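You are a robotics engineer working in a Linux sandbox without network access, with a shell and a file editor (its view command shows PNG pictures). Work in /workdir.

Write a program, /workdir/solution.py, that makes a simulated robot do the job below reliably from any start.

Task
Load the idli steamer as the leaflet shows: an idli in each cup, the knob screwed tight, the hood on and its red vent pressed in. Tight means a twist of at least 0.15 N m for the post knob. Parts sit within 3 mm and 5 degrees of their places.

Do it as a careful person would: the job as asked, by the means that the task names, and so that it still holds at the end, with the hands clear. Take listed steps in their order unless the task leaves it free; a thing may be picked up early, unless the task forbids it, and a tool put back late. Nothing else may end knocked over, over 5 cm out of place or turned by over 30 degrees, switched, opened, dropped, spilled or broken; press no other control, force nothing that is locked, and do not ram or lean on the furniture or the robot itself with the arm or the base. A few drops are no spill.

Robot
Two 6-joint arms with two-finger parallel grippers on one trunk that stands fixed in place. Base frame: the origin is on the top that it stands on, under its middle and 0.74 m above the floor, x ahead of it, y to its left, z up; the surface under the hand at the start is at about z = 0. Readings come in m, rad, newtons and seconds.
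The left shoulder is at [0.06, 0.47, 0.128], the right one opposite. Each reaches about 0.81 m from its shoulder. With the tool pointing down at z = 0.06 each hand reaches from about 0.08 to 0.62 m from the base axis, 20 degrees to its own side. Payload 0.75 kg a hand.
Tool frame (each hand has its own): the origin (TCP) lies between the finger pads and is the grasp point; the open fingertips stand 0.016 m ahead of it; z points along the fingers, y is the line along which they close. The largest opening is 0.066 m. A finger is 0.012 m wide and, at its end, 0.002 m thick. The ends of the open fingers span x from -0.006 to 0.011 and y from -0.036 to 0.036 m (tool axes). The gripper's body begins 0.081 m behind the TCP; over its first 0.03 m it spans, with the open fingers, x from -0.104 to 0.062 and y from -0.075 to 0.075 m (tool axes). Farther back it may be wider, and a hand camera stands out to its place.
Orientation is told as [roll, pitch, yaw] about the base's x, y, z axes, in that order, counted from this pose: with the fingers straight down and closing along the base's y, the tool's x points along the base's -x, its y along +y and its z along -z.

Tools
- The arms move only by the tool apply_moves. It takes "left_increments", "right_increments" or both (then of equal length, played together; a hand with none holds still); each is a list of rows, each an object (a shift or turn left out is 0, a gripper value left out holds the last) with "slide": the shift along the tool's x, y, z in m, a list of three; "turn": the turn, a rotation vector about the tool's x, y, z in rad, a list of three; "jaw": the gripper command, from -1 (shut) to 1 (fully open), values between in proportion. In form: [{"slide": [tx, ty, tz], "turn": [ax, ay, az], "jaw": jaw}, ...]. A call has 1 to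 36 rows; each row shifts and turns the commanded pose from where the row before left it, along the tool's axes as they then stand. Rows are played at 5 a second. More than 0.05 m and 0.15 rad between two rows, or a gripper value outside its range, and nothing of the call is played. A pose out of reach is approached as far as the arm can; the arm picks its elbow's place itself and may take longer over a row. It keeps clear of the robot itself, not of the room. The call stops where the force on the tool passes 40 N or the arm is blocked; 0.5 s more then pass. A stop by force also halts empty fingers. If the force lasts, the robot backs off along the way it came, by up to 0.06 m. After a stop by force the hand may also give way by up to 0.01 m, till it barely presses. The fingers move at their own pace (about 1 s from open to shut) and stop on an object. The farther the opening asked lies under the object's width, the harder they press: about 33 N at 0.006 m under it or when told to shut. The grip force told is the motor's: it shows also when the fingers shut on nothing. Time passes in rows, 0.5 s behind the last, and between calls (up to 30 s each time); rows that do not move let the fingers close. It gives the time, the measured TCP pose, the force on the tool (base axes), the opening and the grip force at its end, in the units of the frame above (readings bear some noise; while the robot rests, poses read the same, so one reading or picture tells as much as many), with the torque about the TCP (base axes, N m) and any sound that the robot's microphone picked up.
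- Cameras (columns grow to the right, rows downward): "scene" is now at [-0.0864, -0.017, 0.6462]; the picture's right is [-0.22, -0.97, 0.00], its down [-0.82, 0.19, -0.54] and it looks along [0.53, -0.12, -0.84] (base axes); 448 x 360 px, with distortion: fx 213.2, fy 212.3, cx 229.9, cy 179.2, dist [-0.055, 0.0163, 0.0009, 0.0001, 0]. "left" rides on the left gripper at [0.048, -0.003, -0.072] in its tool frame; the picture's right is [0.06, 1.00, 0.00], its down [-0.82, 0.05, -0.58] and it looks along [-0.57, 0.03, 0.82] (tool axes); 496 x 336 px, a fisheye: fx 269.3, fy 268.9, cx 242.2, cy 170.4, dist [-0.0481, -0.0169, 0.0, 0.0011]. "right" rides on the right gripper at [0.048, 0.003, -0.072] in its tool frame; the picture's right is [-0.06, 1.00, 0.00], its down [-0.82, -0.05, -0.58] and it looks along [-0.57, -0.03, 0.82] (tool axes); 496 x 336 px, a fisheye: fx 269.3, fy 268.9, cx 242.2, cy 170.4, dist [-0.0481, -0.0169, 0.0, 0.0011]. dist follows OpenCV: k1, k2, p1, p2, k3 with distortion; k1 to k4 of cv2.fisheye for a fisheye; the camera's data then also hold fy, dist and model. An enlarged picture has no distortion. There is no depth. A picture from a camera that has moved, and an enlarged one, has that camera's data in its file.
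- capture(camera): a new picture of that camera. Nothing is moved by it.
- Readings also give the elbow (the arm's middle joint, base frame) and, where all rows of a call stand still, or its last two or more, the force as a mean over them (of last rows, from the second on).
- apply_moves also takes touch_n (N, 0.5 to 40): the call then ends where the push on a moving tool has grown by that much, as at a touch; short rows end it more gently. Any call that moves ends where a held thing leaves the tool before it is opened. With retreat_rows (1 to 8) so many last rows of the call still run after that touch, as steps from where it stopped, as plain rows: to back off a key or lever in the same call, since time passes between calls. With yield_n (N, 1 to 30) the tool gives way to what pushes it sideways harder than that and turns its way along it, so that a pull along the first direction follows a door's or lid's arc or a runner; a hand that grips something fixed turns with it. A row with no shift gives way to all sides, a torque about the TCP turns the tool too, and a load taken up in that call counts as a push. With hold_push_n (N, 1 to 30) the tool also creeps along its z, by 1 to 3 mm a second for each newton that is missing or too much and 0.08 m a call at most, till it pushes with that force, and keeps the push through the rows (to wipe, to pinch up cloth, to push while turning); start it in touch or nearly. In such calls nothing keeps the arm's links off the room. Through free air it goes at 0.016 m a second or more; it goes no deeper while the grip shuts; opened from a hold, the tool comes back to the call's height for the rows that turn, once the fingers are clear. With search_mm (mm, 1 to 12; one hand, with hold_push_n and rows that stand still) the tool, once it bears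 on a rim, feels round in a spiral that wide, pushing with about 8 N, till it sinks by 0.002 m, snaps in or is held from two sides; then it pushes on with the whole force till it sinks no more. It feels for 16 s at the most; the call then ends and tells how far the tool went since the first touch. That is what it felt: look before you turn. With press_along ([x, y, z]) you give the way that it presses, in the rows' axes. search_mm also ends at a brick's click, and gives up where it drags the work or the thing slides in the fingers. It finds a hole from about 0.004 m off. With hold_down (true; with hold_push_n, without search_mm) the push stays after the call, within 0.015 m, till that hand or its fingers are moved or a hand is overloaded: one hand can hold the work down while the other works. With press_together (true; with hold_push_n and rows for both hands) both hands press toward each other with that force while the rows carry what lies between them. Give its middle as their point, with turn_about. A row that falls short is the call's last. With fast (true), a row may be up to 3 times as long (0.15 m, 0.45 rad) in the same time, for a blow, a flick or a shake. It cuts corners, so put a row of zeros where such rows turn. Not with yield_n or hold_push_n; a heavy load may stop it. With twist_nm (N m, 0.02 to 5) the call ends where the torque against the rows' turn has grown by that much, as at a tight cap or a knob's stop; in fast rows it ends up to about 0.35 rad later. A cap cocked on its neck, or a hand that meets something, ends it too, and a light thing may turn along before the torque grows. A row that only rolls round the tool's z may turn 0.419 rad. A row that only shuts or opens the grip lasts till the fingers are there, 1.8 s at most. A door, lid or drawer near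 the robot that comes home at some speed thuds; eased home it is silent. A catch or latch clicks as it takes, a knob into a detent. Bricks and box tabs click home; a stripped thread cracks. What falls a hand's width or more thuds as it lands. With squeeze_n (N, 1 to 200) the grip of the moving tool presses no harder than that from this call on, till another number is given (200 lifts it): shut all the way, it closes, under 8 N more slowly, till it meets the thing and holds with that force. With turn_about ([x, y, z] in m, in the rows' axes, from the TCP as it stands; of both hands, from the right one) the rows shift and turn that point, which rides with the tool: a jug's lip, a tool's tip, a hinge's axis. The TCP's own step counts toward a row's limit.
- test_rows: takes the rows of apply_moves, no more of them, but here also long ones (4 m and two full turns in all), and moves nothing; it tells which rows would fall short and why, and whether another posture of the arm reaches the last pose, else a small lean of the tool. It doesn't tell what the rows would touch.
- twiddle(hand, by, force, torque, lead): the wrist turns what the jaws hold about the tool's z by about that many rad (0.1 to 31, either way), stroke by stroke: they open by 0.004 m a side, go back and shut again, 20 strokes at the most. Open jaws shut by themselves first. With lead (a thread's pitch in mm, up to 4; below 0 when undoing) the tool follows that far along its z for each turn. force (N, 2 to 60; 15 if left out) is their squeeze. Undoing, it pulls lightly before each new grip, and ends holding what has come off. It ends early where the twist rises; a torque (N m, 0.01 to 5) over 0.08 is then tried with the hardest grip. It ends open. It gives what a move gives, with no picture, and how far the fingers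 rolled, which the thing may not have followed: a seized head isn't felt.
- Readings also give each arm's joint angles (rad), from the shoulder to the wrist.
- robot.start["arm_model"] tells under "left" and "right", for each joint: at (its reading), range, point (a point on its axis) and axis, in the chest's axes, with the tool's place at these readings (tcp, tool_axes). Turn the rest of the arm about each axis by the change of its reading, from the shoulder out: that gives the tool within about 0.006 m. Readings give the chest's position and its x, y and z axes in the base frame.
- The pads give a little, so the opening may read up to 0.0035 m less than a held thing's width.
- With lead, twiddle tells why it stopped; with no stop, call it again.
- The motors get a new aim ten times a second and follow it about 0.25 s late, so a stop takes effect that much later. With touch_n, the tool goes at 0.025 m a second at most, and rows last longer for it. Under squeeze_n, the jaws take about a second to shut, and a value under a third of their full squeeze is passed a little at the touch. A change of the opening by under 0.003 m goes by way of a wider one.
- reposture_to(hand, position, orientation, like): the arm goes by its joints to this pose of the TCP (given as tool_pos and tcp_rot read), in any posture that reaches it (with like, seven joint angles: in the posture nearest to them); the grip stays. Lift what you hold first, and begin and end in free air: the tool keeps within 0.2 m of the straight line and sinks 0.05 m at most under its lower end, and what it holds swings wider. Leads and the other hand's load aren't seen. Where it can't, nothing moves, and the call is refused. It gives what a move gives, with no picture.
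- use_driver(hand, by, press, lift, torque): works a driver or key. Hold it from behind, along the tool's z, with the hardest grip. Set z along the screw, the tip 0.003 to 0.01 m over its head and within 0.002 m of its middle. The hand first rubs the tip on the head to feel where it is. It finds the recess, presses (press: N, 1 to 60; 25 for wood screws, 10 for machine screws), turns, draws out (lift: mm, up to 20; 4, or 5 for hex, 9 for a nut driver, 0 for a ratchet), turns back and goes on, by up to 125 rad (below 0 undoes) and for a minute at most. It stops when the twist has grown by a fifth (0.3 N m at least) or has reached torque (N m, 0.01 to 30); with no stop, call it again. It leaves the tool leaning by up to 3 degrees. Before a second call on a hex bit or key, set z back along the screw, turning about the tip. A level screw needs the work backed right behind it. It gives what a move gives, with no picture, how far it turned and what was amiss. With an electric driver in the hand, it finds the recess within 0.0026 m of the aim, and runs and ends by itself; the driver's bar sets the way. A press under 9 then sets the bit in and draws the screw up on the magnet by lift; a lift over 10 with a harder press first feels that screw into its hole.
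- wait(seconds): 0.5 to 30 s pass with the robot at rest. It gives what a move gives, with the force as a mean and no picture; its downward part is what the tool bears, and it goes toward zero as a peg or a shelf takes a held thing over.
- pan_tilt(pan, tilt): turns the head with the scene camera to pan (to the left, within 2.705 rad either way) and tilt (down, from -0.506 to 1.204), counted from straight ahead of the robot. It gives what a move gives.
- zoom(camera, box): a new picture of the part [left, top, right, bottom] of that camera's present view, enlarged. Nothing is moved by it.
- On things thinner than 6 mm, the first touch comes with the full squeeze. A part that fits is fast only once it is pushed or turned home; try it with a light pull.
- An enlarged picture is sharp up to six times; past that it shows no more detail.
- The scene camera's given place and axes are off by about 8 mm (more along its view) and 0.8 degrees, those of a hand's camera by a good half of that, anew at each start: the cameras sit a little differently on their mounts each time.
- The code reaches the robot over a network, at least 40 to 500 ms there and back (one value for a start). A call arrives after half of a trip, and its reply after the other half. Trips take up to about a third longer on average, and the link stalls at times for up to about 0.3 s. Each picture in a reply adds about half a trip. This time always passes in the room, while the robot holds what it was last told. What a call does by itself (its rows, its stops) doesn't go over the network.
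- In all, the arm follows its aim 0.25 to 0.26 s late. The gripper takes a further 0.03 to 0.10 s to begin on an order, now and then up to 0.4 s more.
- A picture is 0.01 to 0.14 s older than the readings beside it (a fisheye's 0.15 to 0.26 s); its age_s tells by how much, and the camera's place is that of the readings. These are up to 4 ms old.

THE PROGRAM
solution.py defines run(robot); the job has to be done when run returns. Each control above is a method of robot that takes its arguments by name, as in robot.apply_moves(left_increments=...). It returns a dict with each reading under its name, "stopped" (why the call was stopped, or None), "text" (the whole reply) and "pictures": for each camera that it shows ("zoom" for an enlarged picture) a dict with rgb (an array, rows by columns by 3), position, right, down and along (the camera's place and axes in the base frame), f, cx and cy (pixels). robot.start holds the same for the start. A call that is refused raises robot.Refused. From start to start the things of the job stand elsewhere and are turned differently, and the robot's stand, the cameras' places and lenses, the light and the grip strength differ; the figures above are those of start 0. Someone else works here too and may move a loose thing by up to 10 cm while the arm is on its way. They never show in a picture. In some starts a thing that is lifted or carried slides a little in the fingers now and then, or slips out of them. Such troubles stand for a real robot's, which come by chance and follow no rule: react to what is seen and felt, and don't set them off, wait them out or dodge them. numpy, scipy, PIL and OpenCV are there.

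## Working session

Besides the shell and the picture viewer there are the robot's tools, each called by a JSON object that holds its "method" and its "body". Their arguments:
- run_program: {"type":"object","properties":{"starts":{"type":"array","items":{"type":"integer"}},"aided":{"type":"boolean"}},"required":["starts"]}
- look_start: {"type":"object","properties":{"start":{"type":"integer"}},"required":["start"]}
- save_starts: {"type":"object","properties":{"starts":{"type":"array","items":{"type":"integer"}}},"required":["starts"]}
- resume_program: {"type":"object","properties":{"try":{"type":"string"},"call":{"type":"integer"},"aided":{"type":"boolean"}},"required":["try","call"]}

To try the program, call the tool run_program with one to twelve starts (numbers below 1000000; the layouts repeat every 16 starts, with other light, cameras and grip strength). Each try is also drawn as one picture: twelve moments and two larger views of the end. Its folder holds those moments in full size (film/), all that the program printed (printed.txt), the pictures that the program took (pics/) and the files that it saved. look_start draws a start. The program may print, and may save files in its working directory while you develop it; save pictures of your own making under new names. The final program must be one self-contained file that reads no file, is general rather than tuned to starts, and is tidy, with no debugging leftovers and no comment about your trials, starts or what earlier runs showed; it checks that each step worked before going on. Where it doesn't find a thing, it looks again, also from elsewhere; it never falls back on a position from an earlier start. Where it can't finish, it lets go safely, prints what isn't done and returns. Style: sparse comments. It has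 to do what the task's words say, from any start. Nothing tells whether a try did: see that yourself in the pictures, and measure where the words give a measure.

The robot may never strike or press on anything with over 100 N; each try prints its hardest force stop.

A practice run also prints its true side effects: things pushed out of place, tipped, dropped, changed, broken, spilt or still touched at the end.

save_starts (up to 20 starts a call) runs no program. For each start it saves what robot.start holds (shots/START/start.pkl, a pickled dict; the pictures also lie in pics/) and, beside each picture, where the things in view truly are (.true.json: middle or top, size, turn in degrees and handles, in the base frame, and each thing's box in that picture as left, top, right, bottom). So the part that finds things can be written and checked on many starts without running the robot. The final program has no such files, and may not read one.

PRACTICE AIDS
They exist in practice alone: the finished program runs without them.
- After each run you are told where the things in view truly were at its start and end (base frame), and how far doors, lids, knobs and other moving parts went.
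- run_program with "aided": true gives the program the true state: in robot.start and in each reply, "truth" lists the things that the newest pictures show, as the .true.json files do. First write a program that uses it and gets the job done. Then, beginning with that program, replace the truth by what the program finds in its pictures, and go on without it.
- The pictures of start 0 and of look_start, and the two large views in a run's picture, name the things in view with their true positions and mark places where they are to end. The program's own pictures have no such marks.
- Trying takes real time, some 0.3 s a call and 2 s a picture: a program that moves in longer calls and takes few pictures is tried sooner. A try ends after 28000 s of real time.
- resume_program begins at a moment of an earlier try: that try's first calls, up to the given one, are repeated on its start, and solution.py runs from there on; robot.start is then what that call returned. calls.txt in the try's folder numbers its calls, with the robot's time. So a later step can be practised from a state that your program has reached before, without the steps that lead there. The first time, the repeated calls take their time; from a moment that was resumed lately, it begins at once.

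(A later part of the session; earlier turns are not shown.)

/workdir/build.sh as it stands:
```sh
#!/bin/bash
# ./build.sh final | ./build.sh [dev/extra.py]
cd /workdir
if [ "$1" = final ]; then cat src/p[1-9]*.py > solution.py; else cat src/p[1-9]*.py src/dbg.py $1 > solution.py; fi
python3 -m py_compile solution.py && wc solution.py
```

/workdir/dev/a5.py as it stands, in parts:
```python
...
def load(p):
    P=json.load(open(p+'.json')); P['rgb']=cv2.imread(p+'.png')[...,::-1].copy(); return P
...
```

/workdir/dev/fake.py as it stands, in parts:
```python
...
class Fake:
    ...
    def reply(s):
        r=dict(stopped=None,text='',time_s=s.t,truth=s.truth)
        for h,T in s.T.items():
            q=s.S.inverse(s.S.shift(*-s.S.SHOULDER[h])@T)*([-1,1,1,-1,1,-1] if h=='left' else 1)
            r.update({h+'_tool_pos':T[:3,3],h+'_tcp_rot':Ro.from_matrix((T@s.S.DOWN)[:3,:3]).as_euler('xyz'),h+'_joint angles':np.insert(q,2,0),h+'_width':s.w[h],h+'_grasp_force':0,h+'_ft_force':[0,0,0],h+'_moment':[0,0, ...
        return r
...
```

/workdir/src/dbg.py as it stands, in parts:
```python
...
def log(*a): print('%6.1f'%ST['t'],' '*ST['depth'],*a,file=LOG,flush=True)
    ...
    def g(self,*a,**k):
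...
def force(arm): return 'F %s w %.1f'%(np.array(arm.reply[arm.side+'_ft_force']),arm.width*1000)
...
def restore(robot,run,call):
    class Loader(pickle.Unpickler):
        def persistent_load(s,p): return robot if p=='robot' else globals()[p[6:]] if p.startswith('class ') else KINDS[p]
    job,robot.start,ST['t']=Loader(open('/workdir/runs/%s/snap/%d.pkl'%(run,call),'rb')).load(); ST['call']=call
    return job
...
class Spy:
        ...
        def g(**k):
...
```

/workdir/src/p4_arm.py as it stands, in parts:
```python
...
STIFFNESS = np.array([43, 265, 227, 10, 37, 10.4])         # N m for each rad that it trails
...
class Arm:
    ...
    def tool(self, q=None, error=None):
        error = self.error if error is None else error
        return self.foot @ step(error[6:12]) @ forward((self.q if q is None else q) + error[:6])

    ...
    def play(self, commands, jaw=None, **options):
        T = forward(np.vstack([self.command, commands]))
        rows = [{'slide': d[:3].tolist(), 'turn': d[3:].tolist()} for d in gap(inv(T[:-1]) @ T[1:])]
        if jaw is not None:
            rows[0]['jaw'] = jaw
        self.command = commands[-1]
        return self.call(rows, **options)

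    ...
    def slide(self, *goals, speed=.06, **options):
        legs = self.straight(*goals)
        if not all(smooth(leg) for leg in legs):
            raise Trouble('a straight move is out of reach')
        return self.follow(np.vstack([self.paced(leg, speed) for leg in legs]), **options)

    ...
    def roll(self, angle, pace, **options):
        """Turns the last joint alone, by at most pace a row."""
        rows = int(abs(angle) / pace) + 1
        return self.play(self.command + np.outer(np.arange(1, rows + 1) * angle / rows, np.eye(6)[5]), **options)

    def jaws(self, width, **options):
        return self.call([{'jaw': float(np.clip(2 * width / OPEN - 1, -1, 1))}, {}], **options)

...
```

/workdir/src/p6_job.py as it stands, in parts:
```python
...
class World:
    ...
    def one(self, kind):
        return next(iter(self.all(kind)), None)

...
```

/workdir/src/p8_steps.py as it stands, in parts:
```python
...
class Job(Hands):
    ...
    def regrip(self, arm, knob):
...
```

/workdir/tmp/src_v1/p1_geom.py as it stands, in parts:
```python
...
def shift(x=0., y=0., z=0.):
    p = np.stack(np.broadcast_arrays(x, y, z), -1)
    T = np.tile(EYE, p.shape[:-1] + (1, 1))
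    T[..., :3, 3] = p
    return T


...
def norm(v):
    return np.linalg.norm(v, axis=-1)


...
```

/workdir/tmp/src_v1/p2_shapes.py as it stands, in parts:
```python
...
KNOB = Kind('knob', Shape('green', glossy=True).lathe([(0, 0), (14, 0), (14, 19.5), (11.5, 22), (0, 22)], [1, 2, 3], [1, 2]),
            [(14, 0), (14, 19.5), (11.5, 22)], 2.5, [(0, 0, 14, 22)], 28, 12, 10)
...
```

{"method": "run_program", "body": {"starts": [32,36,39,43], "aided": true}}

```text
start 32: the program ran to its end; ended at 867 s after 444 calls; force stops 0; side effects: none; picture: runs/013_start32/film.png
truly, at the start (base frame, m): steamer dish middle [0.4, -0.222, 0.079], turned -95.0 degrees; idli mould middle [0.279, -0.04, 0.021], turned -90.0 degrees; idli middle [0.307, -0.391, 0.015], turned -17.0 degrees; idli middle [0.185, -0.346, 0.013], turned -63.0 degrees; idli middle [0.495, -0.427, 0.013], turned 153.0 degrees; idli mould middle [0.3, 0.117, 0.021], turned -55.0 degrees; idli middle [0.119, -0.229, 0.011], turned -82.0 degrees; idli middle [0.34, -0.465, 0.015], turned -90.0 degrees; idli middle [0.41, -0.541, 0.015], turned 166.0 degrees; idli mould middle [0.469, 0.123, 0.021], turned -97.0 degrees; idli middle [0.405, -0.385, 0.015], turned 92.0 degrees; idli middle [0.418, -0.465, 0.015], turned -90.0 degrees; idli middle [0.028, -0.307, 0.011], turned -42.0 degrees; steamer hood middle [0.51, -0.05, 0.088], turned -90.0 degrees; post knob middle [0.249, -0.161, 0.011], turned 43.0 degrees; steam vent middle [0.534, -0.34, 0.012], turned -64.0 degrees
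truly, at the end (base frame, m): steamer dish middle [0.398, -0.226, 0.079], turned -98.0 degrees; idli mould middle [0.393, -0.225, 0.041], turned -98.0 degrees; idli middle [0.413, -0.266, 0.076], turned -49.0 degrees; idli middle [0.414, -0.266, 0.034], turned -123.0 degrees; idli mould middle [0.392, -0.226, 0.083], turned -98.0 degrees; idli middle [0.356, -0.217, 0.118], turned -150.0 degrees; idli middle [0.41, -0.269, 0.118], turned -10.0 degrees; idli middle [0.354, -0.219, 0.034], turned -123.0 degrees; idli mould middle [0.392, -0.225, 0.125], turned -103.0 degrees; idli middle [0.425, -0.192, 0.076], turned 91.0 degrees; idli middle [0.354, -0.22, 0.076], turned -50.0 degrees; idli middle [0.427, -0.194, 0.118], turned 98.0 degrees; steamer hood middle [0.398, -0.227, 0.11], turned -100.0 degrees; post knob middle [0.398, -0.226, 0.157], turned 26.0 degrees; steam vent middle [0.398, -0.227, 0.2], turned -25.0 degrees; tap seal middle [0.32, 0.465, 0.013], turned -90.0 degrees

start 36: the program ran to its end; ended at 1125 s after 590 calls; force stops 0; side effects: none; picture: runs/013_start36/film.png
truly, at the start (base frame, m): steamer dish middle [0.375, -0.11, 0.079], turned -90.0 degrees; idli mould middle [0.279, 0.06, 0.021], turned -90.0 degrees; idli middle [0.058, -0.322, 0.011], turned -55.0 degrees; idli middle [0.258, -0.412, 0.015], turned -57.0 degrees; idli middle [0.153, -0.352, 0.011], turned -173.0 degrees; idli mould middle [0.3, 0.217, 0.021], turned -55.0 degrees; idli middle [0.51, -0.208, 0.011], turned -8.0 degrees; idli middle [0.287, -0.277, 0.015], turned 163.0 degrees; idli middle [0.394, -0.276, 0.015], turned 161.0 degrees; idli mould middle [0.465, 0.227, 0.021], turned -110.0 degrees; idli middle [0.519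, -0.429, 0.011], turned 66.0 degrees; idli middle [0.52, -0.297, 0.011], turned 71.0 degrees; idli middle [0.419, -0.461, 0.015], turned 2.0 degrees; steamer hood middle [0.51, 0.05, 0.088], turned -90.0 degrees; post knob middle [0.144, -0.24, 0.011], turned 142.0 degrees; steam vent middle [0.529, -0.145, 0.012], turned -178.0 degrees
truly, at the end (base frame, m): steamer dish middle [0.342, -0.101, 0.079], turned -89.0 degrees; idli mould middle [0.336, -0.101, 0.041], turned -87.0 degrees; idli middle [0.363, -0.063, 0.118], turned 108.0 degrees; idli middle [0.365, -0.138, 0.118], turned -90.0 degrees; idli middle [0.3, -0.102, 0.118], turned -97.0 degrees; idli mould middle [0.345, -0.096, 0.083], turned 151.0 degrees; idli middle [0.366, -0.137, 0.034], turned 118.0 degrees; idli middle [0.366, -0.139, 0.076], turned -149.0 degrees; idli mould middle [0.345, -0.096, 0.125], turned 151.0 degrees; idli middle [0.299, -0.104, 0.034], turned 143.0 degrees; idli middle [0.299, -0.102, 0.076], turned -30.0 degrees; steamer hood middle [0.342, -0.101, 0.11], turned -69.0 degrees; post knob middle [0.342, -0.101, 0.157], turned 114.0 degrees; steam vent middle [0.342, -0.101, 0.2], turned -108.0 degrees; filter lid middle [0.305, 0.395, 0.014], turned -90.0 degrees; steel platter middle [0.34, -0.365, 0.006], turned -90.0 degrees
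no room to put the idli down; trying again
the idli is not in the fingers; trying again
the fingers did not get round the vent; trying again

start 39: the program ran to its end; ended at 215 s after 164 calls; force stops 0; side effects: none; picture: runs/013_start39/film.png
truly, at the start (base frame, m): steamer dish middle [0.325, -0.11, 0.079], turned -90.0 degrees; idli mould middle [0.229, 0.06, 0.021], turned -90.0 degrees; idli middle [0.325, -0.452, 0.015], turned 159.0 degrees; idli middle [0.182, -0.068, 0.011], turned -178.0 degrees; idli middle [0.012, -0.227, 0.011], turned -124.0 degrees; idli mould middle [0.25, 0.217, 0.021], turned -55.0 degrees; idli middle [0.467, -0.32, 0.011], turned -25.0 degrees; idli middle [0.29, -0.365, 0.015], turned -90.0 degrees; idli middle [0.194, -0.426, 0.015], turned 74.0 degrees; idli mould middle [0.415, 0.227, 0.021], turned -110.0 degrees; idli middle [0.101, -0.181, 0.011], turned 64.0 degrees; idli middle [0.446, -0.416, 0.013], turned -23.0 degrees; idli middle [0.298, -0.283, 0.015], turned -170.0 degrees; steamer hood middle [0.46, 0.05, 0.088], turned -90.0 degrees; post knob middle [0.083, -0.078, 0.011], turned -36.0 degrees; steam vent middle [0.336, 0.06, 0.012], turned 33.0 degrees
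truly, at the end (base frame, m): steamer dish middle [0.325, -0.11, 0.079], turned -90.0 degrees; idli mould middle [0.229, 0.06, 0.021], turned -90.0 degrees; idli middle [0.325, -0.452, 0.015], turned 159.0 degrees; idli middle [0.182, -0.068, 0.011], turned -178.0 degrees; idli middle [0.012, -0.227, 0.011], turned -124.0 degrees; idli mould middle [0.168, 0.221, 0.021], turned -57.0 degrees; idli middle [0.467, -0.32, 0.011], turned -25.0 degrees; idli middle [0.29, -0.365, 0.015], turned -90.0 degrees; idli middle [0.194, -0.426, 0.015], turned 74.0 degrees; idli mould middle [0.415, 0.227, 0.021], turned -110.0 degrees; idli middle [0.101, -0.181, 0.011], turned 64.0 degrees; idli middle [0.446, -0.416, 0.013], turned -23.0 degrees; idli middle [0.298, -0.283, 0.015], turned -170.0 degrees; steamer hood middle [0.46, 0.05, 0.088], turned -90.0 degrees; post knob middle [0.083, -0.078, 0.011], turned -36.0 degrees; steam vent middle [0.336, 0.06, 0.012], turned 33.0 degrees
something was moved while the cameras were checked; trying again
the vent cannot be brought within reach; trying again
the vent cannot be brought within reach; trying again
the vent cannot be brought within reach; trying again
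the vent cannot be brought within reach; trying again
the vent cannot be brought within reach; giving up
EXC ~~~~~~~~~^^^^^^^^^^^^^^^^^^^^^
  File "solution.py", line 1547, in g
    try: r=f(self,*a,**k)
           ~^^^^^^^^^^^^^
  File "solution.py", line 1278, in relay
    raise Trouble('the %s cannot be brought within reach' % thing.kind.name)
<run_path>.Trouble: the vent cannot be brought within reach

start 43: the program ran to its end; ended at 480 s after 292 calls; force stops 0; side effects: none; picture: runs/013_start43/film.png
truly, at the start (base frame, m): steamer dish middle [0.325, -0.11, 0.079], turned -90.0 degrees; idli mould middle [0.229, 0.06, 0.021], turned -90.0 degrees; idli middle [0.186, -0.261, 0.016], turned 13.0 degrees; idli middle [0.084, -0.07, 0.011], turned -174.0 degrees; idli middle [0.005, -0.291, 0.011], turned -5.0 degrees; idli mould middle [0.25, 0.217, 0.021], turned -55.0 degrees; idli middle [0.456, -0.487, 0.011], turned 38.0 degrees; idli middle [0.208, -0.341, 0.015], turned 95.0 degrees; idli middle [0.1, -0.324, 0.011], turned -4.0 degrees; idli mould middle [0.423, 0.237, 0.021], turned -82.0 degrees; idli middle [0.286, -0.363, 0.015], turned 116.0 degrees; idli middle [0.469, -0.261, 0.011], turned -154.0 degrees; idli middle [0.271, -0.45, 0.015], turned -3.0 degrees; steamer hood middle [0.46, 0.05, 0.088], turned -90.0 degrees; post knob middle [0.164, -0.048, 0.011], turned 5.0 degrees; steam vent middle [0.093, -0.233, 0.012], turned 23.0 degrees
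truly, at the end (base frame, m): steamer dish middle [0.325, -0.109, 0.079], turned -90.0 degrees; idli mould middle [0.32, -0.109, 0.041], turned -93.0 degrees; idli middle [0.346, -0.146, 0.034], turned -56.0 degrees; idli middle [0.347, -0.146, 0.076], turned 175.0 degrees; idli middle [0.282, -0.109, 0.076], turned 13.0 degrees; idli mould middle [0.319, -0.11, 0.083], turned -91.0 degrees; idli middle [0.284, -0.106, 0.034], turned 118.0 degrees; idli middle [0.208, -0.341, 0.015], turned 95.0 degrees; idli middle [0.281, -0.109, 0.118], turned -89.0 degrees; idli mould middle [0.319, -0.109, 0.125], turned -93.0 degrees; idli middle [0.347, -0.074, 0.076], turned -176.0 degrees; idli middle [0.348, -0.072, 0.034], turned 2.0 degrees; idli middle [0.344, -0.149, 0.118], turned -29.0 degrees; steamer hood middle [0.46, 0.05, 0.088], turned -90.0 degrees; post knob middle [0.164, -0.048, 0.011], turned 5.0 degrees; steam vent middle [0.093, -0.233, 0.012], turned 23.0 degrees
EXC g
    r=f(**k); ST['t']=r.get('time_s',ST['t'])
           ~~~~~~~~~~~~^^
Refused: row 1 steps farther than a row can; nothing moved
```

```bash
cd /workdir && awk '/> screw_knob/{f=1} /> put_hood/{f=0} f' runs/013_start32/dbg.txt | grep -v "None right joints allow[^|]*$" | cut -c1-175 | sed -n '1,14p;48,80p'
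```

```text
 587.4  > screw_knob
 588.9   press 13 q6 0.03 Mz 0.02 F [4.1 2.5 8.9] w 27.3 tcp [ 399.7 -220.3  175.2] [([0.401, -0.221, 0.079], -96.0), ([0.401, -0.221, 0.164], 42.0)]
 593.3   roll q6 2.69 Mz 0.05 F [ 0.3  1.  11.7] w 27.3 tcp [ 398.8 -221.3  174.7] [([0.401, -0.221, 0.079], -96.0), ([0.401, -0.221, 0.164], -111.0)]
 594.8   press 0 q6 2.69 Mz 0.02 F [2.1 1.9 0.5] w 27.3 tcp [ 398.8 -221.4  174.8] [([0.401, -0.221, 0.079], -96.0), ([0.401, -0.221, 0.164], -111.0)]
 600.2   roll q6 -2.70 Mz 0.01 F [ 0.2  1.  -0.7] w 54.2 tcp [ 398.6 -221.9  174.8] [([0.401, -0.221, 0.079], -96.0), ([0.401, -0.221, 0.164], -111.0)]
 600.2   f104_sight green share 0.97 n 80 at [ 398.7 -221.   153.9] moved [-0.1  0.4  0.5] lean 0.6 turned -0.0
 605.3   press 13 q6 -2.70 Mz -0.01 F [ 2.5  1.9 14.2] w 27.6 tcp [ 397.2 -221.4  175.9] [([0.401, -0.221, 0.079], -96.0), ([0.401, -0.221, 0.164], -111.0)]
 610.0   roll q6 0.09 Mz 0.02 F [4.6 3.4 8.9] w 27.6 tcp [ 400.1 -220.9  175.7] [([0.4, -0.222, 0.079], -96.0), ([0.4, -0.222, 0.163], 89.0)]
 611.4   press 13 q6 0.09 Mz -0.04 F [ 0.3 -0.4 10.9] w 27.6 tcp [ 400.7 -221.1  175.4] [([0.4, -0.222, 0.079], -96.0), ([0.4, -0.222, 0.163], 89.0)]
 615.9   roll q6 2.69 Mz 0.05 F [-3.7 -2.9 12.6] w 27.6 tcp [ 398.2 -223.6  175.1] [([0.401, -0.222, 0.079], -96.0), ([0.401, -0.222, 0.163], -60.0)]
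 617.4   press 0 q6 2.70 Mz 0.02 F [-0.2  0.4  2.3] w 27.6 tcp [ 398.2 -223.6  175.2] [([0.401, -0.222, 0.079], -96.0), ([0.401, -0.222, 0.163], -60.0)]
 622.7   roll q6 -2.70 Mz 0.00 F [ 0.1  1.2 -0.3] w 53.4 tcp [ 398.2 -223.7  175.1] [([0.401, -0.222, 0.079], -96.0), ([0.401, -0.222, 0.163], -60.0)]
 622.7   f105_sight green share 0.99 n 80 at [ 398.6 -221.9  153.1] moved [-0.1  0.4  0.4] lean 0.2 turned -0.0
 627.7   press 13 q6 -2.70 Mz 0.01 F [ 0.3  0.5 11.4] w 26.7 tcp [ 396.9 -221.8  174.8] [([0.401, -0.222, 0.079], -96.0), ([0.401, -0.222, 0.163], -60.0)]
 740.0   f110_sight green share 0.97 n 80 at [ 396.9 -225.4  147.7] moved [-0.2  0.1  1.5] lean 0.1 turned -0.0
 747.7   press 13 q6 -2.70 Mz -0.01 F [0.9 1.6 8.9] w 27.4 tcp [ 396.2 -225.5  168.6] [([0.399, -0.226, 0.079], -98.0), ([0.399, -0.226, 0.157], -159.0)]
 752.3   roll q6 0.08 Mz 0.08 F [4.6 2.2 8.9] w 27.4 tcp [ 397.3 -225.4  168. ] [([0.398, -0.226, 0.079], -98.0), ([0.398, -0.226, 0.157], 41.0)]
 753.8   press 13 q6 0.08 Mz -0.09 F [2.1 1.8 8.9] w 27.4 tcp [ 397.3 -225.4  167.9] [([0.398, -0.226, 0.079], -98.0), ([0.398, -0.226, 0.157], 41.0)]
 755.1      ## apply_moves stopped in row 3 (right hand): the torque grew by the amount asked; the commanded pose is now the measured one stopped in row 3 (right hand): the to
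 755.1   roll q6 0.16 Mz -0.16 F [0.5 1.3 1.2] w 27.3 tcp [ 397.3 -225.6  167.9] [([0.398, -0.226, 0.079], -98.0), ([0.398, -0.226, 0.157], 32.0)]
 756.6   press 18 q6 0.15 Mz -0.06 F [ 2.1  1.1 19.4] w 27.2 tcp [ 397.5 -225.4  167.5] [([0.398, -0.226, 0.078], -98.0), ([0.398, -0.226, 0.157], 32.0)]
 761.3      ## apply_moves stopped in row 12 (right hand): the torque grew by the amount asked; the commanded pose is now the measured one stopped in row 12 (right hand): the 
 761.3   roll q6 0.29 Mz -0.08 F [-0.6 -0.1  2.9] w 27.3 tcp [ 397.3 -225.2  167.1] [([0.398, -0.226, 0.079], -98.0), ([0.398, -0.226, 0.157], 26.0)]
 762.8   press 0 q6 0.29 Mz -0.04 F [0.4 0.6 0.8] w 27.3 tcp [ 397.3 -225.2  167.1] [([0.398, -0.226, 0.079], -98.0), ([0.398, -0.226, 0.157], 26.0)]
 762.8   > release right 
 766.5   f111_sight green share 0.96 n 80 at [ 396.6 -225.2  146.8] moved [-0.3  0.1 -0.9] lean 0.2 turned -0.0
 766.5  snapshot 386
```

```bash
cd /workdir && grep -B9 -A3 -E "TROUBLE" runs/013_start36/dbg.txt | grep -v "None right joints allow[^|]*$" | cut -c1-200; echo ======; tail -32 runs/013_start43/dbg.txt | cut -c1-160 | grep -v "^    [a-z^~]" | head -24
```

```text
 205.2   > take right idli[ 493. -303.    0.]  
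 215.0    go right at [ 474.  -312.5   72.6] yaw 25 tilt 20 off [-5.  -2.1  2.5]
 215.0    f019_sight white share 0.86 n 79 at [ 515.7 -306.9    2.5] moved [-2.9 -0.4  2.5] lean 6.2 turned -0.0
 219.1    go right at [ 523.1 -287.3   74.8] yaw 55 tilt -20 off [ 1.1  1.8 -1.5]
 219.1    f020_sight white share 1.00 n 79 at [ 518.2 -305.5   -0.4] moved [ 1.5  0.4 -3. ] lean 5.1 turned 0.0
 228.9     f021_look_at_load white share 1.00 n 60 at [ 515.2 -307.7   15.8] moved [-1.3 -0.3  0.3] lean 2.4 turned 0.0
 228.9     f022_look_at_load white share 1.00 n 60 at [ 515.2 -307.7   15.8] moved [-1.3 -0.3  0.3] lean 2.4 turned 0.0
 228.9    look_at_load True middle in tool [0.6 0.5 7. ] rot [23.  -1.3] F [ 1.1  0.9 -3.5] w 52.0
 228.9   > bring right [ 373.4 -143.8   23.8] 
 228.9    !! TROUBLE no room to put the idli down
 228.9  > recover
 230.8   > set_down right [183. -73.   0.]
 230.8    > bring right [183. -73.   0.] 
--
 490.3   > release right 
 494.1   f075_sight orange share 0.68 n 111 at [ 346.4 -102.4   62.7] moved [-1.   0.4 -1.4] lean 0.2 turned 0.6
 494.1   f076_sight white share 0.84 n 79 at [ 369.8 -140.5   65.4] moved [ 1.1 -1.4  0.1] lean 0.1 turned -0.0
 494.1  snapshot 251
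 494.1  > fill_cup
 494.1   > take right idli[ 390. -467.    0.]  
 499.9    go right at [ 378.9 -466.2   75.4] yaw -2 tilt 10 off [-0.1  1.6  2.4]
 499.9    f077_sight white share 0.53 n 79 at [ 365.8 -480.6   -0.2] moved [ 1.1  1.2 -0.2] lean 2.5 turned 0.0
 499.9    f078_sight white share 0.56 n 79 at [ 393.8 -467.7   -0.1] moved [ 4.2 -1.1 -0.1] lean 1.6 turned -0.0
 512.4    !! TROUBLE the idli is not in the fingers
 512.4  > recover
 516.1   > survey
 519.8    go right at [ 300. -470.  300.] yaw -0 tilt -0 off [ 0.1 -1.6  0.7]
--
1038.4   > release right 
1042.7   f157_sight green share 0.96 n 100 at [ 340.3 -109.7   23. ] moved [ 0.3 -0.3  1.3] lean 0.2 turned -0.0
1042.7  snapshot 542
1042.7  > press_vent
1042.7   > take right vent[ 508. -153.    0.]  
1048.7    go right at [ 509.1 -163.5   78.1] yaw 96 tilt 10 off [3.  1.8 3.1]
1048.7    f158_sight red share 0.93 n 68 at [ 525.4 -153.8   -0.3] moved [ 0.2 -0.5 -0.3] lean 0.2 turned 0.0
1053.0    go right at [ 516.7 -160.4   77.8] yaw 36 tilt 10 off [-1.3  0.5 -9.1]
1053.0    f159_sight red share 1.00 n 68 at [ 526.6 -154.7   -0. ] moved [-0.6 -0.3  0.2] lean 0.3 turned -0.0
1070.2    !! TROUBLE the fingers did not get round the vent
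1070.2  > recover
1073.6   > survey
1078.3    go right at [ 300. -470.  300.] yaw -0 tilt -0 off [ 1.9 -2.5 -4.3]
======
  File "solution.py", line 1547, in g
           ~^^^^^^^^^^^^^
  File "solution.py", line 1364, in fill_cup
  File "solution.py", line 1547, in g
           ~^^^^^^^^^^^^^
  File "solution.py", line 1190, in take
           ~~~~~~~~~~^^^^^^^^^^^^^^^^^^^^^^^^^^^^^^^^^^^^^^^^^^^^^^
  File "solution.py", line 598, in settle
           ~~~~~~~~~^^^^^^^^^^^^^^^^^^^^^^^^^^^^^^^^^^^^^^^^^^^^^^^^^^^^^^^^^
  File "solution.py", line 534, in play
           ~~~~~~~~~^^^^^^^^^^^^^^^^^
  File "solution.py", line 518, in call
              ~~~~~~~~~~~~~~~~~~~~~~^^^^^^^^^^^^^^^^^^^^^^^^^^^^^^^^^^^^^^^^^^^^^^^^^^^^^^^^^^
  File "solution.py", line 1587, in g
           ~~~~~~~~~~~~^^
Refused: row 1 steps farther than a row can; nothing moved

 480.3  TRUTH [([0.325, -0.109, 0.079], -90.0), ([0.32, -0.109, 0.041], -93.0), ([0.319, -0.11, 0.083], -91.0), ([0.319, -0.109, 0.125], -93.0, 2), ([0.346, -0.
 480.3  end; real 372 s
```

```bash
cd /workdir && cat > dev/moves.py <<'E'
"""moves.py run... : things that moved while not in a hand (from the truth)."""
import pickle,sys,numpy as np
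from scipy.optimize import linear_sum_assignment as lsa
for run in sys.argv[1:]:
    R=pickle.load(open('/workdir/runs/%s/rec.pkl'%run,'rb')); calls={c['call']:c for c in R['calls']}; known={}; prev=None; out=[]
    for c,tr in R['truth']:
        cc=calls.get(c); load=cc and cc['load']
        for name in {t['name'] for t in tr}:
            now=np.array([t['centre']+[t['tilt']/1000] for t in tr if t['name']==name]); old=known.get(name)
            if old is None: known[name]=now; continue
            D=np.linalg.norm(old[:,None]-now,axis=-1); i,j=lsa(D)
            new=[k for k in range(len(now)) if k not in j]
            total={'idli':9,'idli mould':3}.get(name,1)
            order=np.argsort(-D[i,j])
            for n,k in enumerate(order):
                a,b=i[k],j[k]; held=n==0 and any(x and x['load'] and x['load'] in name.split()[-1:] for x in (cc,prev))
                if D[a,b]>.05 and len(old)<total and not held: new.append(b); continue
                if D[a,b]>.0035 and not held and not (now[b][2]>.025 and name!='steamer dish' and D[a,b]<.008):
                    out.append('%s t%.0f %s %s->%s %s'%(c,cc['t'] if cc else -1,name,(old[a]*1000).round().astype(int),(now[b]*1000).round().astype(int),cc and '/'.join(cc['who'][-5:-1])))
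                old[a]=now[b]
            known[name]=np.vstack([old,now[new]])
        prev=cc or prev
    print(run,len(out)); print('\n'.join('  '+o for o in out[:22]))
E
python3 dev/moves.py 013_start32 013_start36 013_start43 | cut -c1-150
```

```text
013_start32 0

013_start36 2
  24 t54 steamer dish [ 375 -110   79    0]->[350 -93  79   0] view/go/follow/play
  258 t512 idli [ 419 -461   15    0]->[ 426 -458   15    0] attempt/fill_cup/take/jaws
013_start43 0
```

```bash
cd /workdir && head -22 runs/013_start36/dbg.txt | cut -c1-110; sed -n 20,26p runs/013_start36/calls.txt; python3 - <<'E'
import pickle
R=pickle.load(open('/workdir/runs/013_start36/rec.pkl','rb'))
for c,tr in R['truth']:
    if 19<c<28: print(c,[(t['centre'],t['yaw']) for t in tr if t['name'] in('steamer dish','steamer hood')])
E
grep -n "take right idli" runs/013_start43/dbg.txt | tail -1; tail -42 runs/013_start43/dbg.txt | head -6 | cut -c1-150
```

```text
   0.0  snapshot 0
   0.0  > calibrate
   0.0   > survey
   6.6    go left at [300. 420. 300.] yaw -0 tilt -0 off [ 0.1  2.9 -1.6]
  10.8    go right at [ 300. -470.  300.] yaw -0 tilt -0 off [ 0.  -0.   1.5]
  20.9   go left at [429.2 244.7 135.5] yaw -31 tilt 20 off [-4.  -6.   1.3]
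  24.9   go left at [296.4 217.2 145.2] yaw -1 tilt -0 off [ 0.1 -0.4 -0. ]
  30.8   go left at [293.7 290.7 119.3] yaw -81 tilt 35 off [-1.2 -1.  -0. ]
  36.7   go left at [223.5  96.9 119.3] yaw -31 tilt 35 off [ 0.1 -3.1  5.7]
  42.3   go left at [292.3  76.4 144.1] yaw -101 tilt 5 off [ 1.  -0.  -0.4]
  48.5   go left at [300. 420. 300.] yaw -0 tilt -0 off [-0.7  1.6 -0.8]
  53.8   go right at [ 374.  -118.6  145.2] yaw 48 tilt -0 off [ 5.5 -4.5 -2.3]
  60.3   go right at [ 348.1 -107.8  142.1] yaw -11 tilt 10 off [-4.1  1.6 -4.3]
  64.6   go right at [ 297.4 -145.9  112.5] yaw 24 tilt 40 off [-0.8 -1.7 -3.4]
  70.9   go right at [ 364.2 -176.4  125.5] yaw 90 tilt 30 off [2.  1.2 3. ]
  76.8   go right at [278.9  35.2 142.1] yaw 103 tilt 10 off [ 1.6 -1.9 -2.1]
  80.6   go right at [273.5 150.7 119.3] yaw 71 tilt 35 off [ 0.3  1.4 -2.6]
  84.4   go right at [213.7  16.1 119.3] yaw 38 tilt 35 off [-0.5 -1.4 -6.7]
  91.3   go right at [ 332.7 -101.9  143. ] yaw 161 tilt -15 off [-1.3  0.2  0.3]
 100.9   go right at [ 300. -470.  300.] yaw -0 tilt -0 off [-3.4  2.6  4.9]
 100.9   > survey
 100.9  snapshot 46
20 37.1 s capture
21 42.3 s apply_moves
22 42.7 s capture
23 48.5 s apply_moves
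24 53.8 s apply_moves
25 54.1 s capture
26 60.3 s apply_moves
20 [([0.375, -0.11, 0.079], -90.0), ([0.51, 0.05, 0.088], -90.0)]
21 [([0.375, -0.11, 0.079], -90.0), ([0.51, 0.05, 0.088], -90.0)]
22 [([0.375, -0.11, 0.079], -90.0), ([0.51, 0.05, 0.088], -90.0)]
23 [([0.375, -0.11, 0.079], -90.0), ([0.51, 0.05, 0.088], -90.0)]
24 [([0.35, -0.093, 0.079], -90.0), ([0.51, 0.05, 0.088], -90.0)]
25 [([0.349, -0.093, 0.079], -90.0), ([0.51, 0.05, 0.088], -90.0)]
26 [([0.35, -0.093, 0.079], -90.0), ([0.51, 0.05, 0.088], -90.0)]
27 [([0.35, -0.093, 0.079], -90.0), ([0.51, 0.05, 0.088], -90.0)]
257: 472.4   > take right idli[ 209. -342.    0.]  
    try: DEV(Spy(robot))
         ~~~^^^^^^^^^^^^
  File "solution.py", line 1497, in run
    job.attempt(action)
    ~~~~~~~~~~~^^^^^^^^
  File "solution.py", line 1580, in attempt
```

```bash
cd /workdir && sed -n 257,262p runs/013_start43/dbg.txt | cut -c1-330; python3 - <<'E'
import pickle,numpy as np
np.set_printoptions(precision=3,suppress=True,linewidth=200)
R=pickle.load(open('/workdir/runs/013_start43/rec.pkl','rb'))
for c in R['calls'][-4:]: print(c['call'],c['q'],c['command']-c['q'],c['F'],c['who'][-4:])
E
grep -h "##" runs/013_*/dbg.txt | sed 's/^ *[0-9.]* *//' | grep -v "None \(right\|left\) joints allow[^|]*$" | cut -c1-110 | sort | uniq -c
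```

```text
 472.4   > take right idli[ 209. -342.    0.]  
 476.3       ## apply_moves None right hand out of reach, approached as far as the arm can: row 13 (row 13: the arm would meet the robot's body; short by 0.013 m and 0.052 rad)
 476.3    go right at [ 227.9 -324.1   70.5] yaw 43 tilt -25 off [-77.5 -53.8  32.3]
 476.3    f094_sight white share 0.97 n 79 at [ 207.7 -339.2    4.9] moved [-1.8 -0.7  4.9] lean 2.2 turned -0.0
 478.7      ## apply_moves None right hand out of reach, approached as far as the arm can: row 3 (row 3: the arm would meet the robot's body; short by 0.006 m and 0.017 rad)
 480.3      ## apply_moves None right hand out of reach, approached as far as the arm can: row 5 (row 5: the arm would meet the robot's body; short by 0.006 m and 0.017 rad)
287 [ 0.649 -0.374  2.457  0.098  1.471  0.145] [ 0.067  0.383 -0.266 -0.087 -0.116 -0.187] [2.3, 1.3, -0.3] ['go', 'follow', 'play', 'call']
289 [ 0.649 -0.375  2.459  0.096  1.472  0.143] [ 0.067  0.384 -0.268 -0.085 -0.117 -0.184] [2.7, 1.2, 0.6] ['fill_cup', 'take', 'jaws', 'call']
290 [ 0.662 -0.436  2.492  0.108  1.489  0.18 ] [ 0.12   0.747 -0.392 -0.176 -0.373 -0.345] [0.8, 0.4, 1.1] ['slide', 'follow', 'play', 'call']
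291 [ 0.669 -0.455  2.505  0.123  1.492  0.202] [ 0.166  1.135 -0.519 -0.278 -0.645 -0.522] [0.3, -0.4, 1.8] ['slide', 'follow', 'play', 'call']
      2 ## apply_moves None heard: snap
      1 ## apply_moves None right hand out of reach, approached as far as the arm can: row 13 (row 13: the arm would m
      1 ## apply_moves None right hand out of reach, approached as far as the arm can: row 3 (row 3: the arm would mee
      1 ## apply_moves None right hand out of reach, approached as far as the arm can: row 5 (row 5: the arm would mee
      1 ## apply_moves stopped in row 12 (right hand): the torque grew by the amount asked; the commanded pose is now 
      1 ## apply_moves stopped in row 16 (right hand): the torque grew by the amount asked; the commanded pose is now 
      1 ## apply_moves stopped in row 19 (right hand): the torque grew by the amount asked; the commanded pose is now 
      1 ## apply_moves stopped in row 3 (right hand): the torque grew by the amount asked; the commanded pose is now t
```

```bash
cd /workdir && cat > dev/x3.py <<'E'
def DEV(robot):
    job=restore(robot,'013_start32',386); arm=job.right; knob=job.one(KNOB)
    arm.jaws(.054); arm.slide(arm.tool()@shift(0,0,.04)); job.regrip(arm,knob); arm.roll(.0,.1)
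    def run(step,n):
        out=[]
        for i in range(n):
            if i%6==0: ST['depth']=0; arm.command[5]+=0; c=arm.command[5]; rise=(arm.tool(arm.q+1e-4*np.eye(6))[:,2,3]-arm.tool()[2,3])/1e-4; g=arm.q+arm.bias-18*rise/STIFFNESS; g[5]=c; arm.play(arm.command+np.outer([.5,1],g-arm.command))
            arm.play(np.tile(arm.command+step*np.eye(6)[5],(3,1)))
            y={t['name']:t['yaw'] for t in ST['truth']}
            out.append('%.3f:%.2f(%d,%d)'%(arm.q[5],arm.reply['right_moment'][2],y['post knob'],y['steamer dish']))
            if 'crack' in arm.heard: break
        log(' '.join(out),force(arm),arm.heard)
    run(-.02,14); run(.02,14); run(.02,14); run(.02,14); run(.02,14)
E
./build.sh dev/x3.py
```

```text
 1618 10061 81778 solution.py
```

{"method": "resume_program", "body": {"try": "013_start32", "call": 386, "aided": true}}

```text
start 32: the program ran to its end; ended at 903 s after 94 calls; force stops 0; side effects: id tray2 is still touched; id knob is still touched; picture: runs/014_start32/film.png
truly, at the start (base frame, m): steamer dish middle [0.4, -0.222, 0.079], turned -95.0 degrees; idli mould middle [0.279, -0.04, 0.021], turned -90.0 degrees; idli middle [0.307, -0.391, 0.015], turned -17.0 degrees; idli middle [0.185, -0.346, 0.013], turned -63.0 degrees; idli middle [0.495, -0.427, 0.013], turned 153.0 degrees; idli mould middle [0.3, 0.117, 0.021], turned -55.0 degrees; idli middle [0.119, -0.229, 0.011], turned -82.0 degrees; idli middle [0.34, -0.465, 0.015], turned -90.0 degrees; idli middle [0.41, -0.541, 0.015], turned 166.0 degrees; idli mould middle [0.469, 0.123, 0.021], turned -97.0 degrees; idli middle [0.405, -0.385, 0.015], turned 92.0 degrees; idli middle [0.418, -0.465, 0.015], turned -90.0 degrees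; idli middle [0.028, -0.307, 0.011], turned -42.0 degrees; steamer hood middle [0.51, -0.05, 0.088], turned -90.0 degrees; post knob middle [0.249, -0.161, 0.011], turned 43.0 degrees; steam vent middle [0.534, -0.34, 0.012], turned -64.0 degrees
truly, at the end (base frame, m): steamer dish middle [0.393, -0.229, 0.078], turned -102.0 degrees; idli mould middle [0.388, -0.227, 0.041], turned -102.0 degrees; idli mould middle [0.387, -0.228, 0.083], turned -103.0 degrees; idli middle [0.352, -0.216, 0.117], turned -155.0 degrees; idli middle [0.402, -0.272, 0.117], turned -15.0 degrees; idli middle [0.35, -0.218, 0.034], turned -127.0 degrees; idli mould middle [0.388, -0.227, 0.125], turned -108.0 degrees; idli middle [0.35, -0.219, 0.075], turned -55.0 degrees; idli middle [0.425, -0.199, 0.117], turned 93.0 degrees; steamer hood middle [0.51, -0.05, 0.088], turned -90.0 degrees; post knob middle [0.393, -0.229, 0.157], turned -20.0 degrees; steam vent middle [0.534, -0.34, 0.012], turned -64.0 degrees; peg block middle [0.232, -0.26, 0.008], turned -90.0 degrees; steel platter middle [0.34, -0.465, 0.006], turned -90.0 degrees; tap seal middle [0.32, 0.465, 0.013], turned -90.0 degrees; tap top middle [0.385, 0.45, 0.016], turned -90.0 degrees
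```

```bash
cd /workdir && grep -v "None right joints allow[^|]*$" runs/014_start32/dbg.txt | cut -c1-520 | grep -v TRUTH
```

```text
 774.8  roll q6 -2.69 Mz 0.03 F [1.2 0.5 1.7] w 54.4 tcp [ 397.8 -226.2  165.1] [([0.398, -0.226, 0.079], -98.0), ([0.398, -0.226, 0.157], 26.0)]
 774.8  f001_sight green share 0.99 n 80 at [ 395.9 -225.8  147.1] moved [-1.  -0.5 -0.7] lean 0.5 turned -0.0
 780.8  roll q6 -2.70 Mz -0.03 F [ 2.9  1.4 -0.2] w 27.9 tcp [ 395.3 -226.1  168.2] [([0.398, -0.226, 0.079], -98.0), ([0.398, -0.226, 0.157], 26.0)]
 805.2  -2.702:-0.09(26,-98) -2.712:-0.18(26,-98) -2.740:-0.12(26,-98) -2.754:-0.13(27,-98) -2.787:-0.12(27,-98) -2.805:-0.16(27,-98) -2.833:-0.07(27,-98) -2.844:-0.10(27,-98) -2.871:-0.07(28,-98) -2.885:-0.10(28,-98) -2.909:-0.10(28,-98) -2.941:-0.05(28,-98) -2.949:-0.07(28,-98) -2.968:-0.08(28,-98) F [ 5.3  3.  16.4] w 26.7 []
 829.6  -2.970:0.13(28,-98) -2.966:0.22(28,-98) -2.955:0.27(27,-98) -2.937:0.31(26,-98) -2.921:0.33(25,-98) -2.907:0.32(24,-98) -2.883:0.40(23,-98) -2.865:0.42(22,-98) -2.847:0.44(21,-98) -2.833:0.43(21,-98) -2.812:0.44(19,-98) -2.793:0.49(18,-99) -2.778:0.49(17,-99) -2.762:0.49(17,-99) F [ 2.   1.1 15.7] w 26.6 []
 853.9  -2.740:0.52(16,-99) -2.724:0.53(15,-99) -2.703:0.56(14,-99) -2.686:0.59(13,-99) -2.660:0.50(13,-100) -2.635:0.45(12,-100) -2.614:0.43(12,-100) -2.590:0.39(11,-100) -2.567:0.41(11,-100) -2.550:0.37(11,-100) -2.525:0.37(10,-100) -2.502:0.37(10,-100) -2.480:0.32(10,-100) -2.464:0.38(9,-101) F [ 3.2  1.8 15.3] w 27.4 []
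 878.3  -2.442:0.33(9,-101) -2.413:0.34(9,-101) -2.386:0.28(8,-101) -2.353:0.06(7,-101) -2.329:0.07(6,-101) -2.311:0.07(5,-101) -2.292:0.06(4,-101) -2.275:0.09(3,-101) -2.250:0.11(1,-101) -2.234:0.13(0,-101) -2.211:0.09(-1,-101) -2.194:0.08(-2,-101) -2.173:0.10(-3,-101) -2.157:0.09(-4,-101) F [ 2.3  0.9 15.5] w 27.7 []
 902.6  -2.132:0.13(-5,-101) -2.117:0.10(-6,-101) -2.094:0.14(-8,-101) -2.071:0.11(-9,-101) -2.052:0.10(-10,-101) -2.031:0.12(-11,-101) -2.012:0.12(-12,-101) -1.999:0.11(-13,-101) -1.977:0.15(-14,-101) -1.958:0.16(-15,-101) -1.939:0.11(-16,-101) -1.920:0.13(-17,-101) -1.899:0.15(-19,-102) -1.878:0.15(-20,-102) F [ 1.9  2.2 16.3] w 27.5 []
 902.6  end; real 679 s
```

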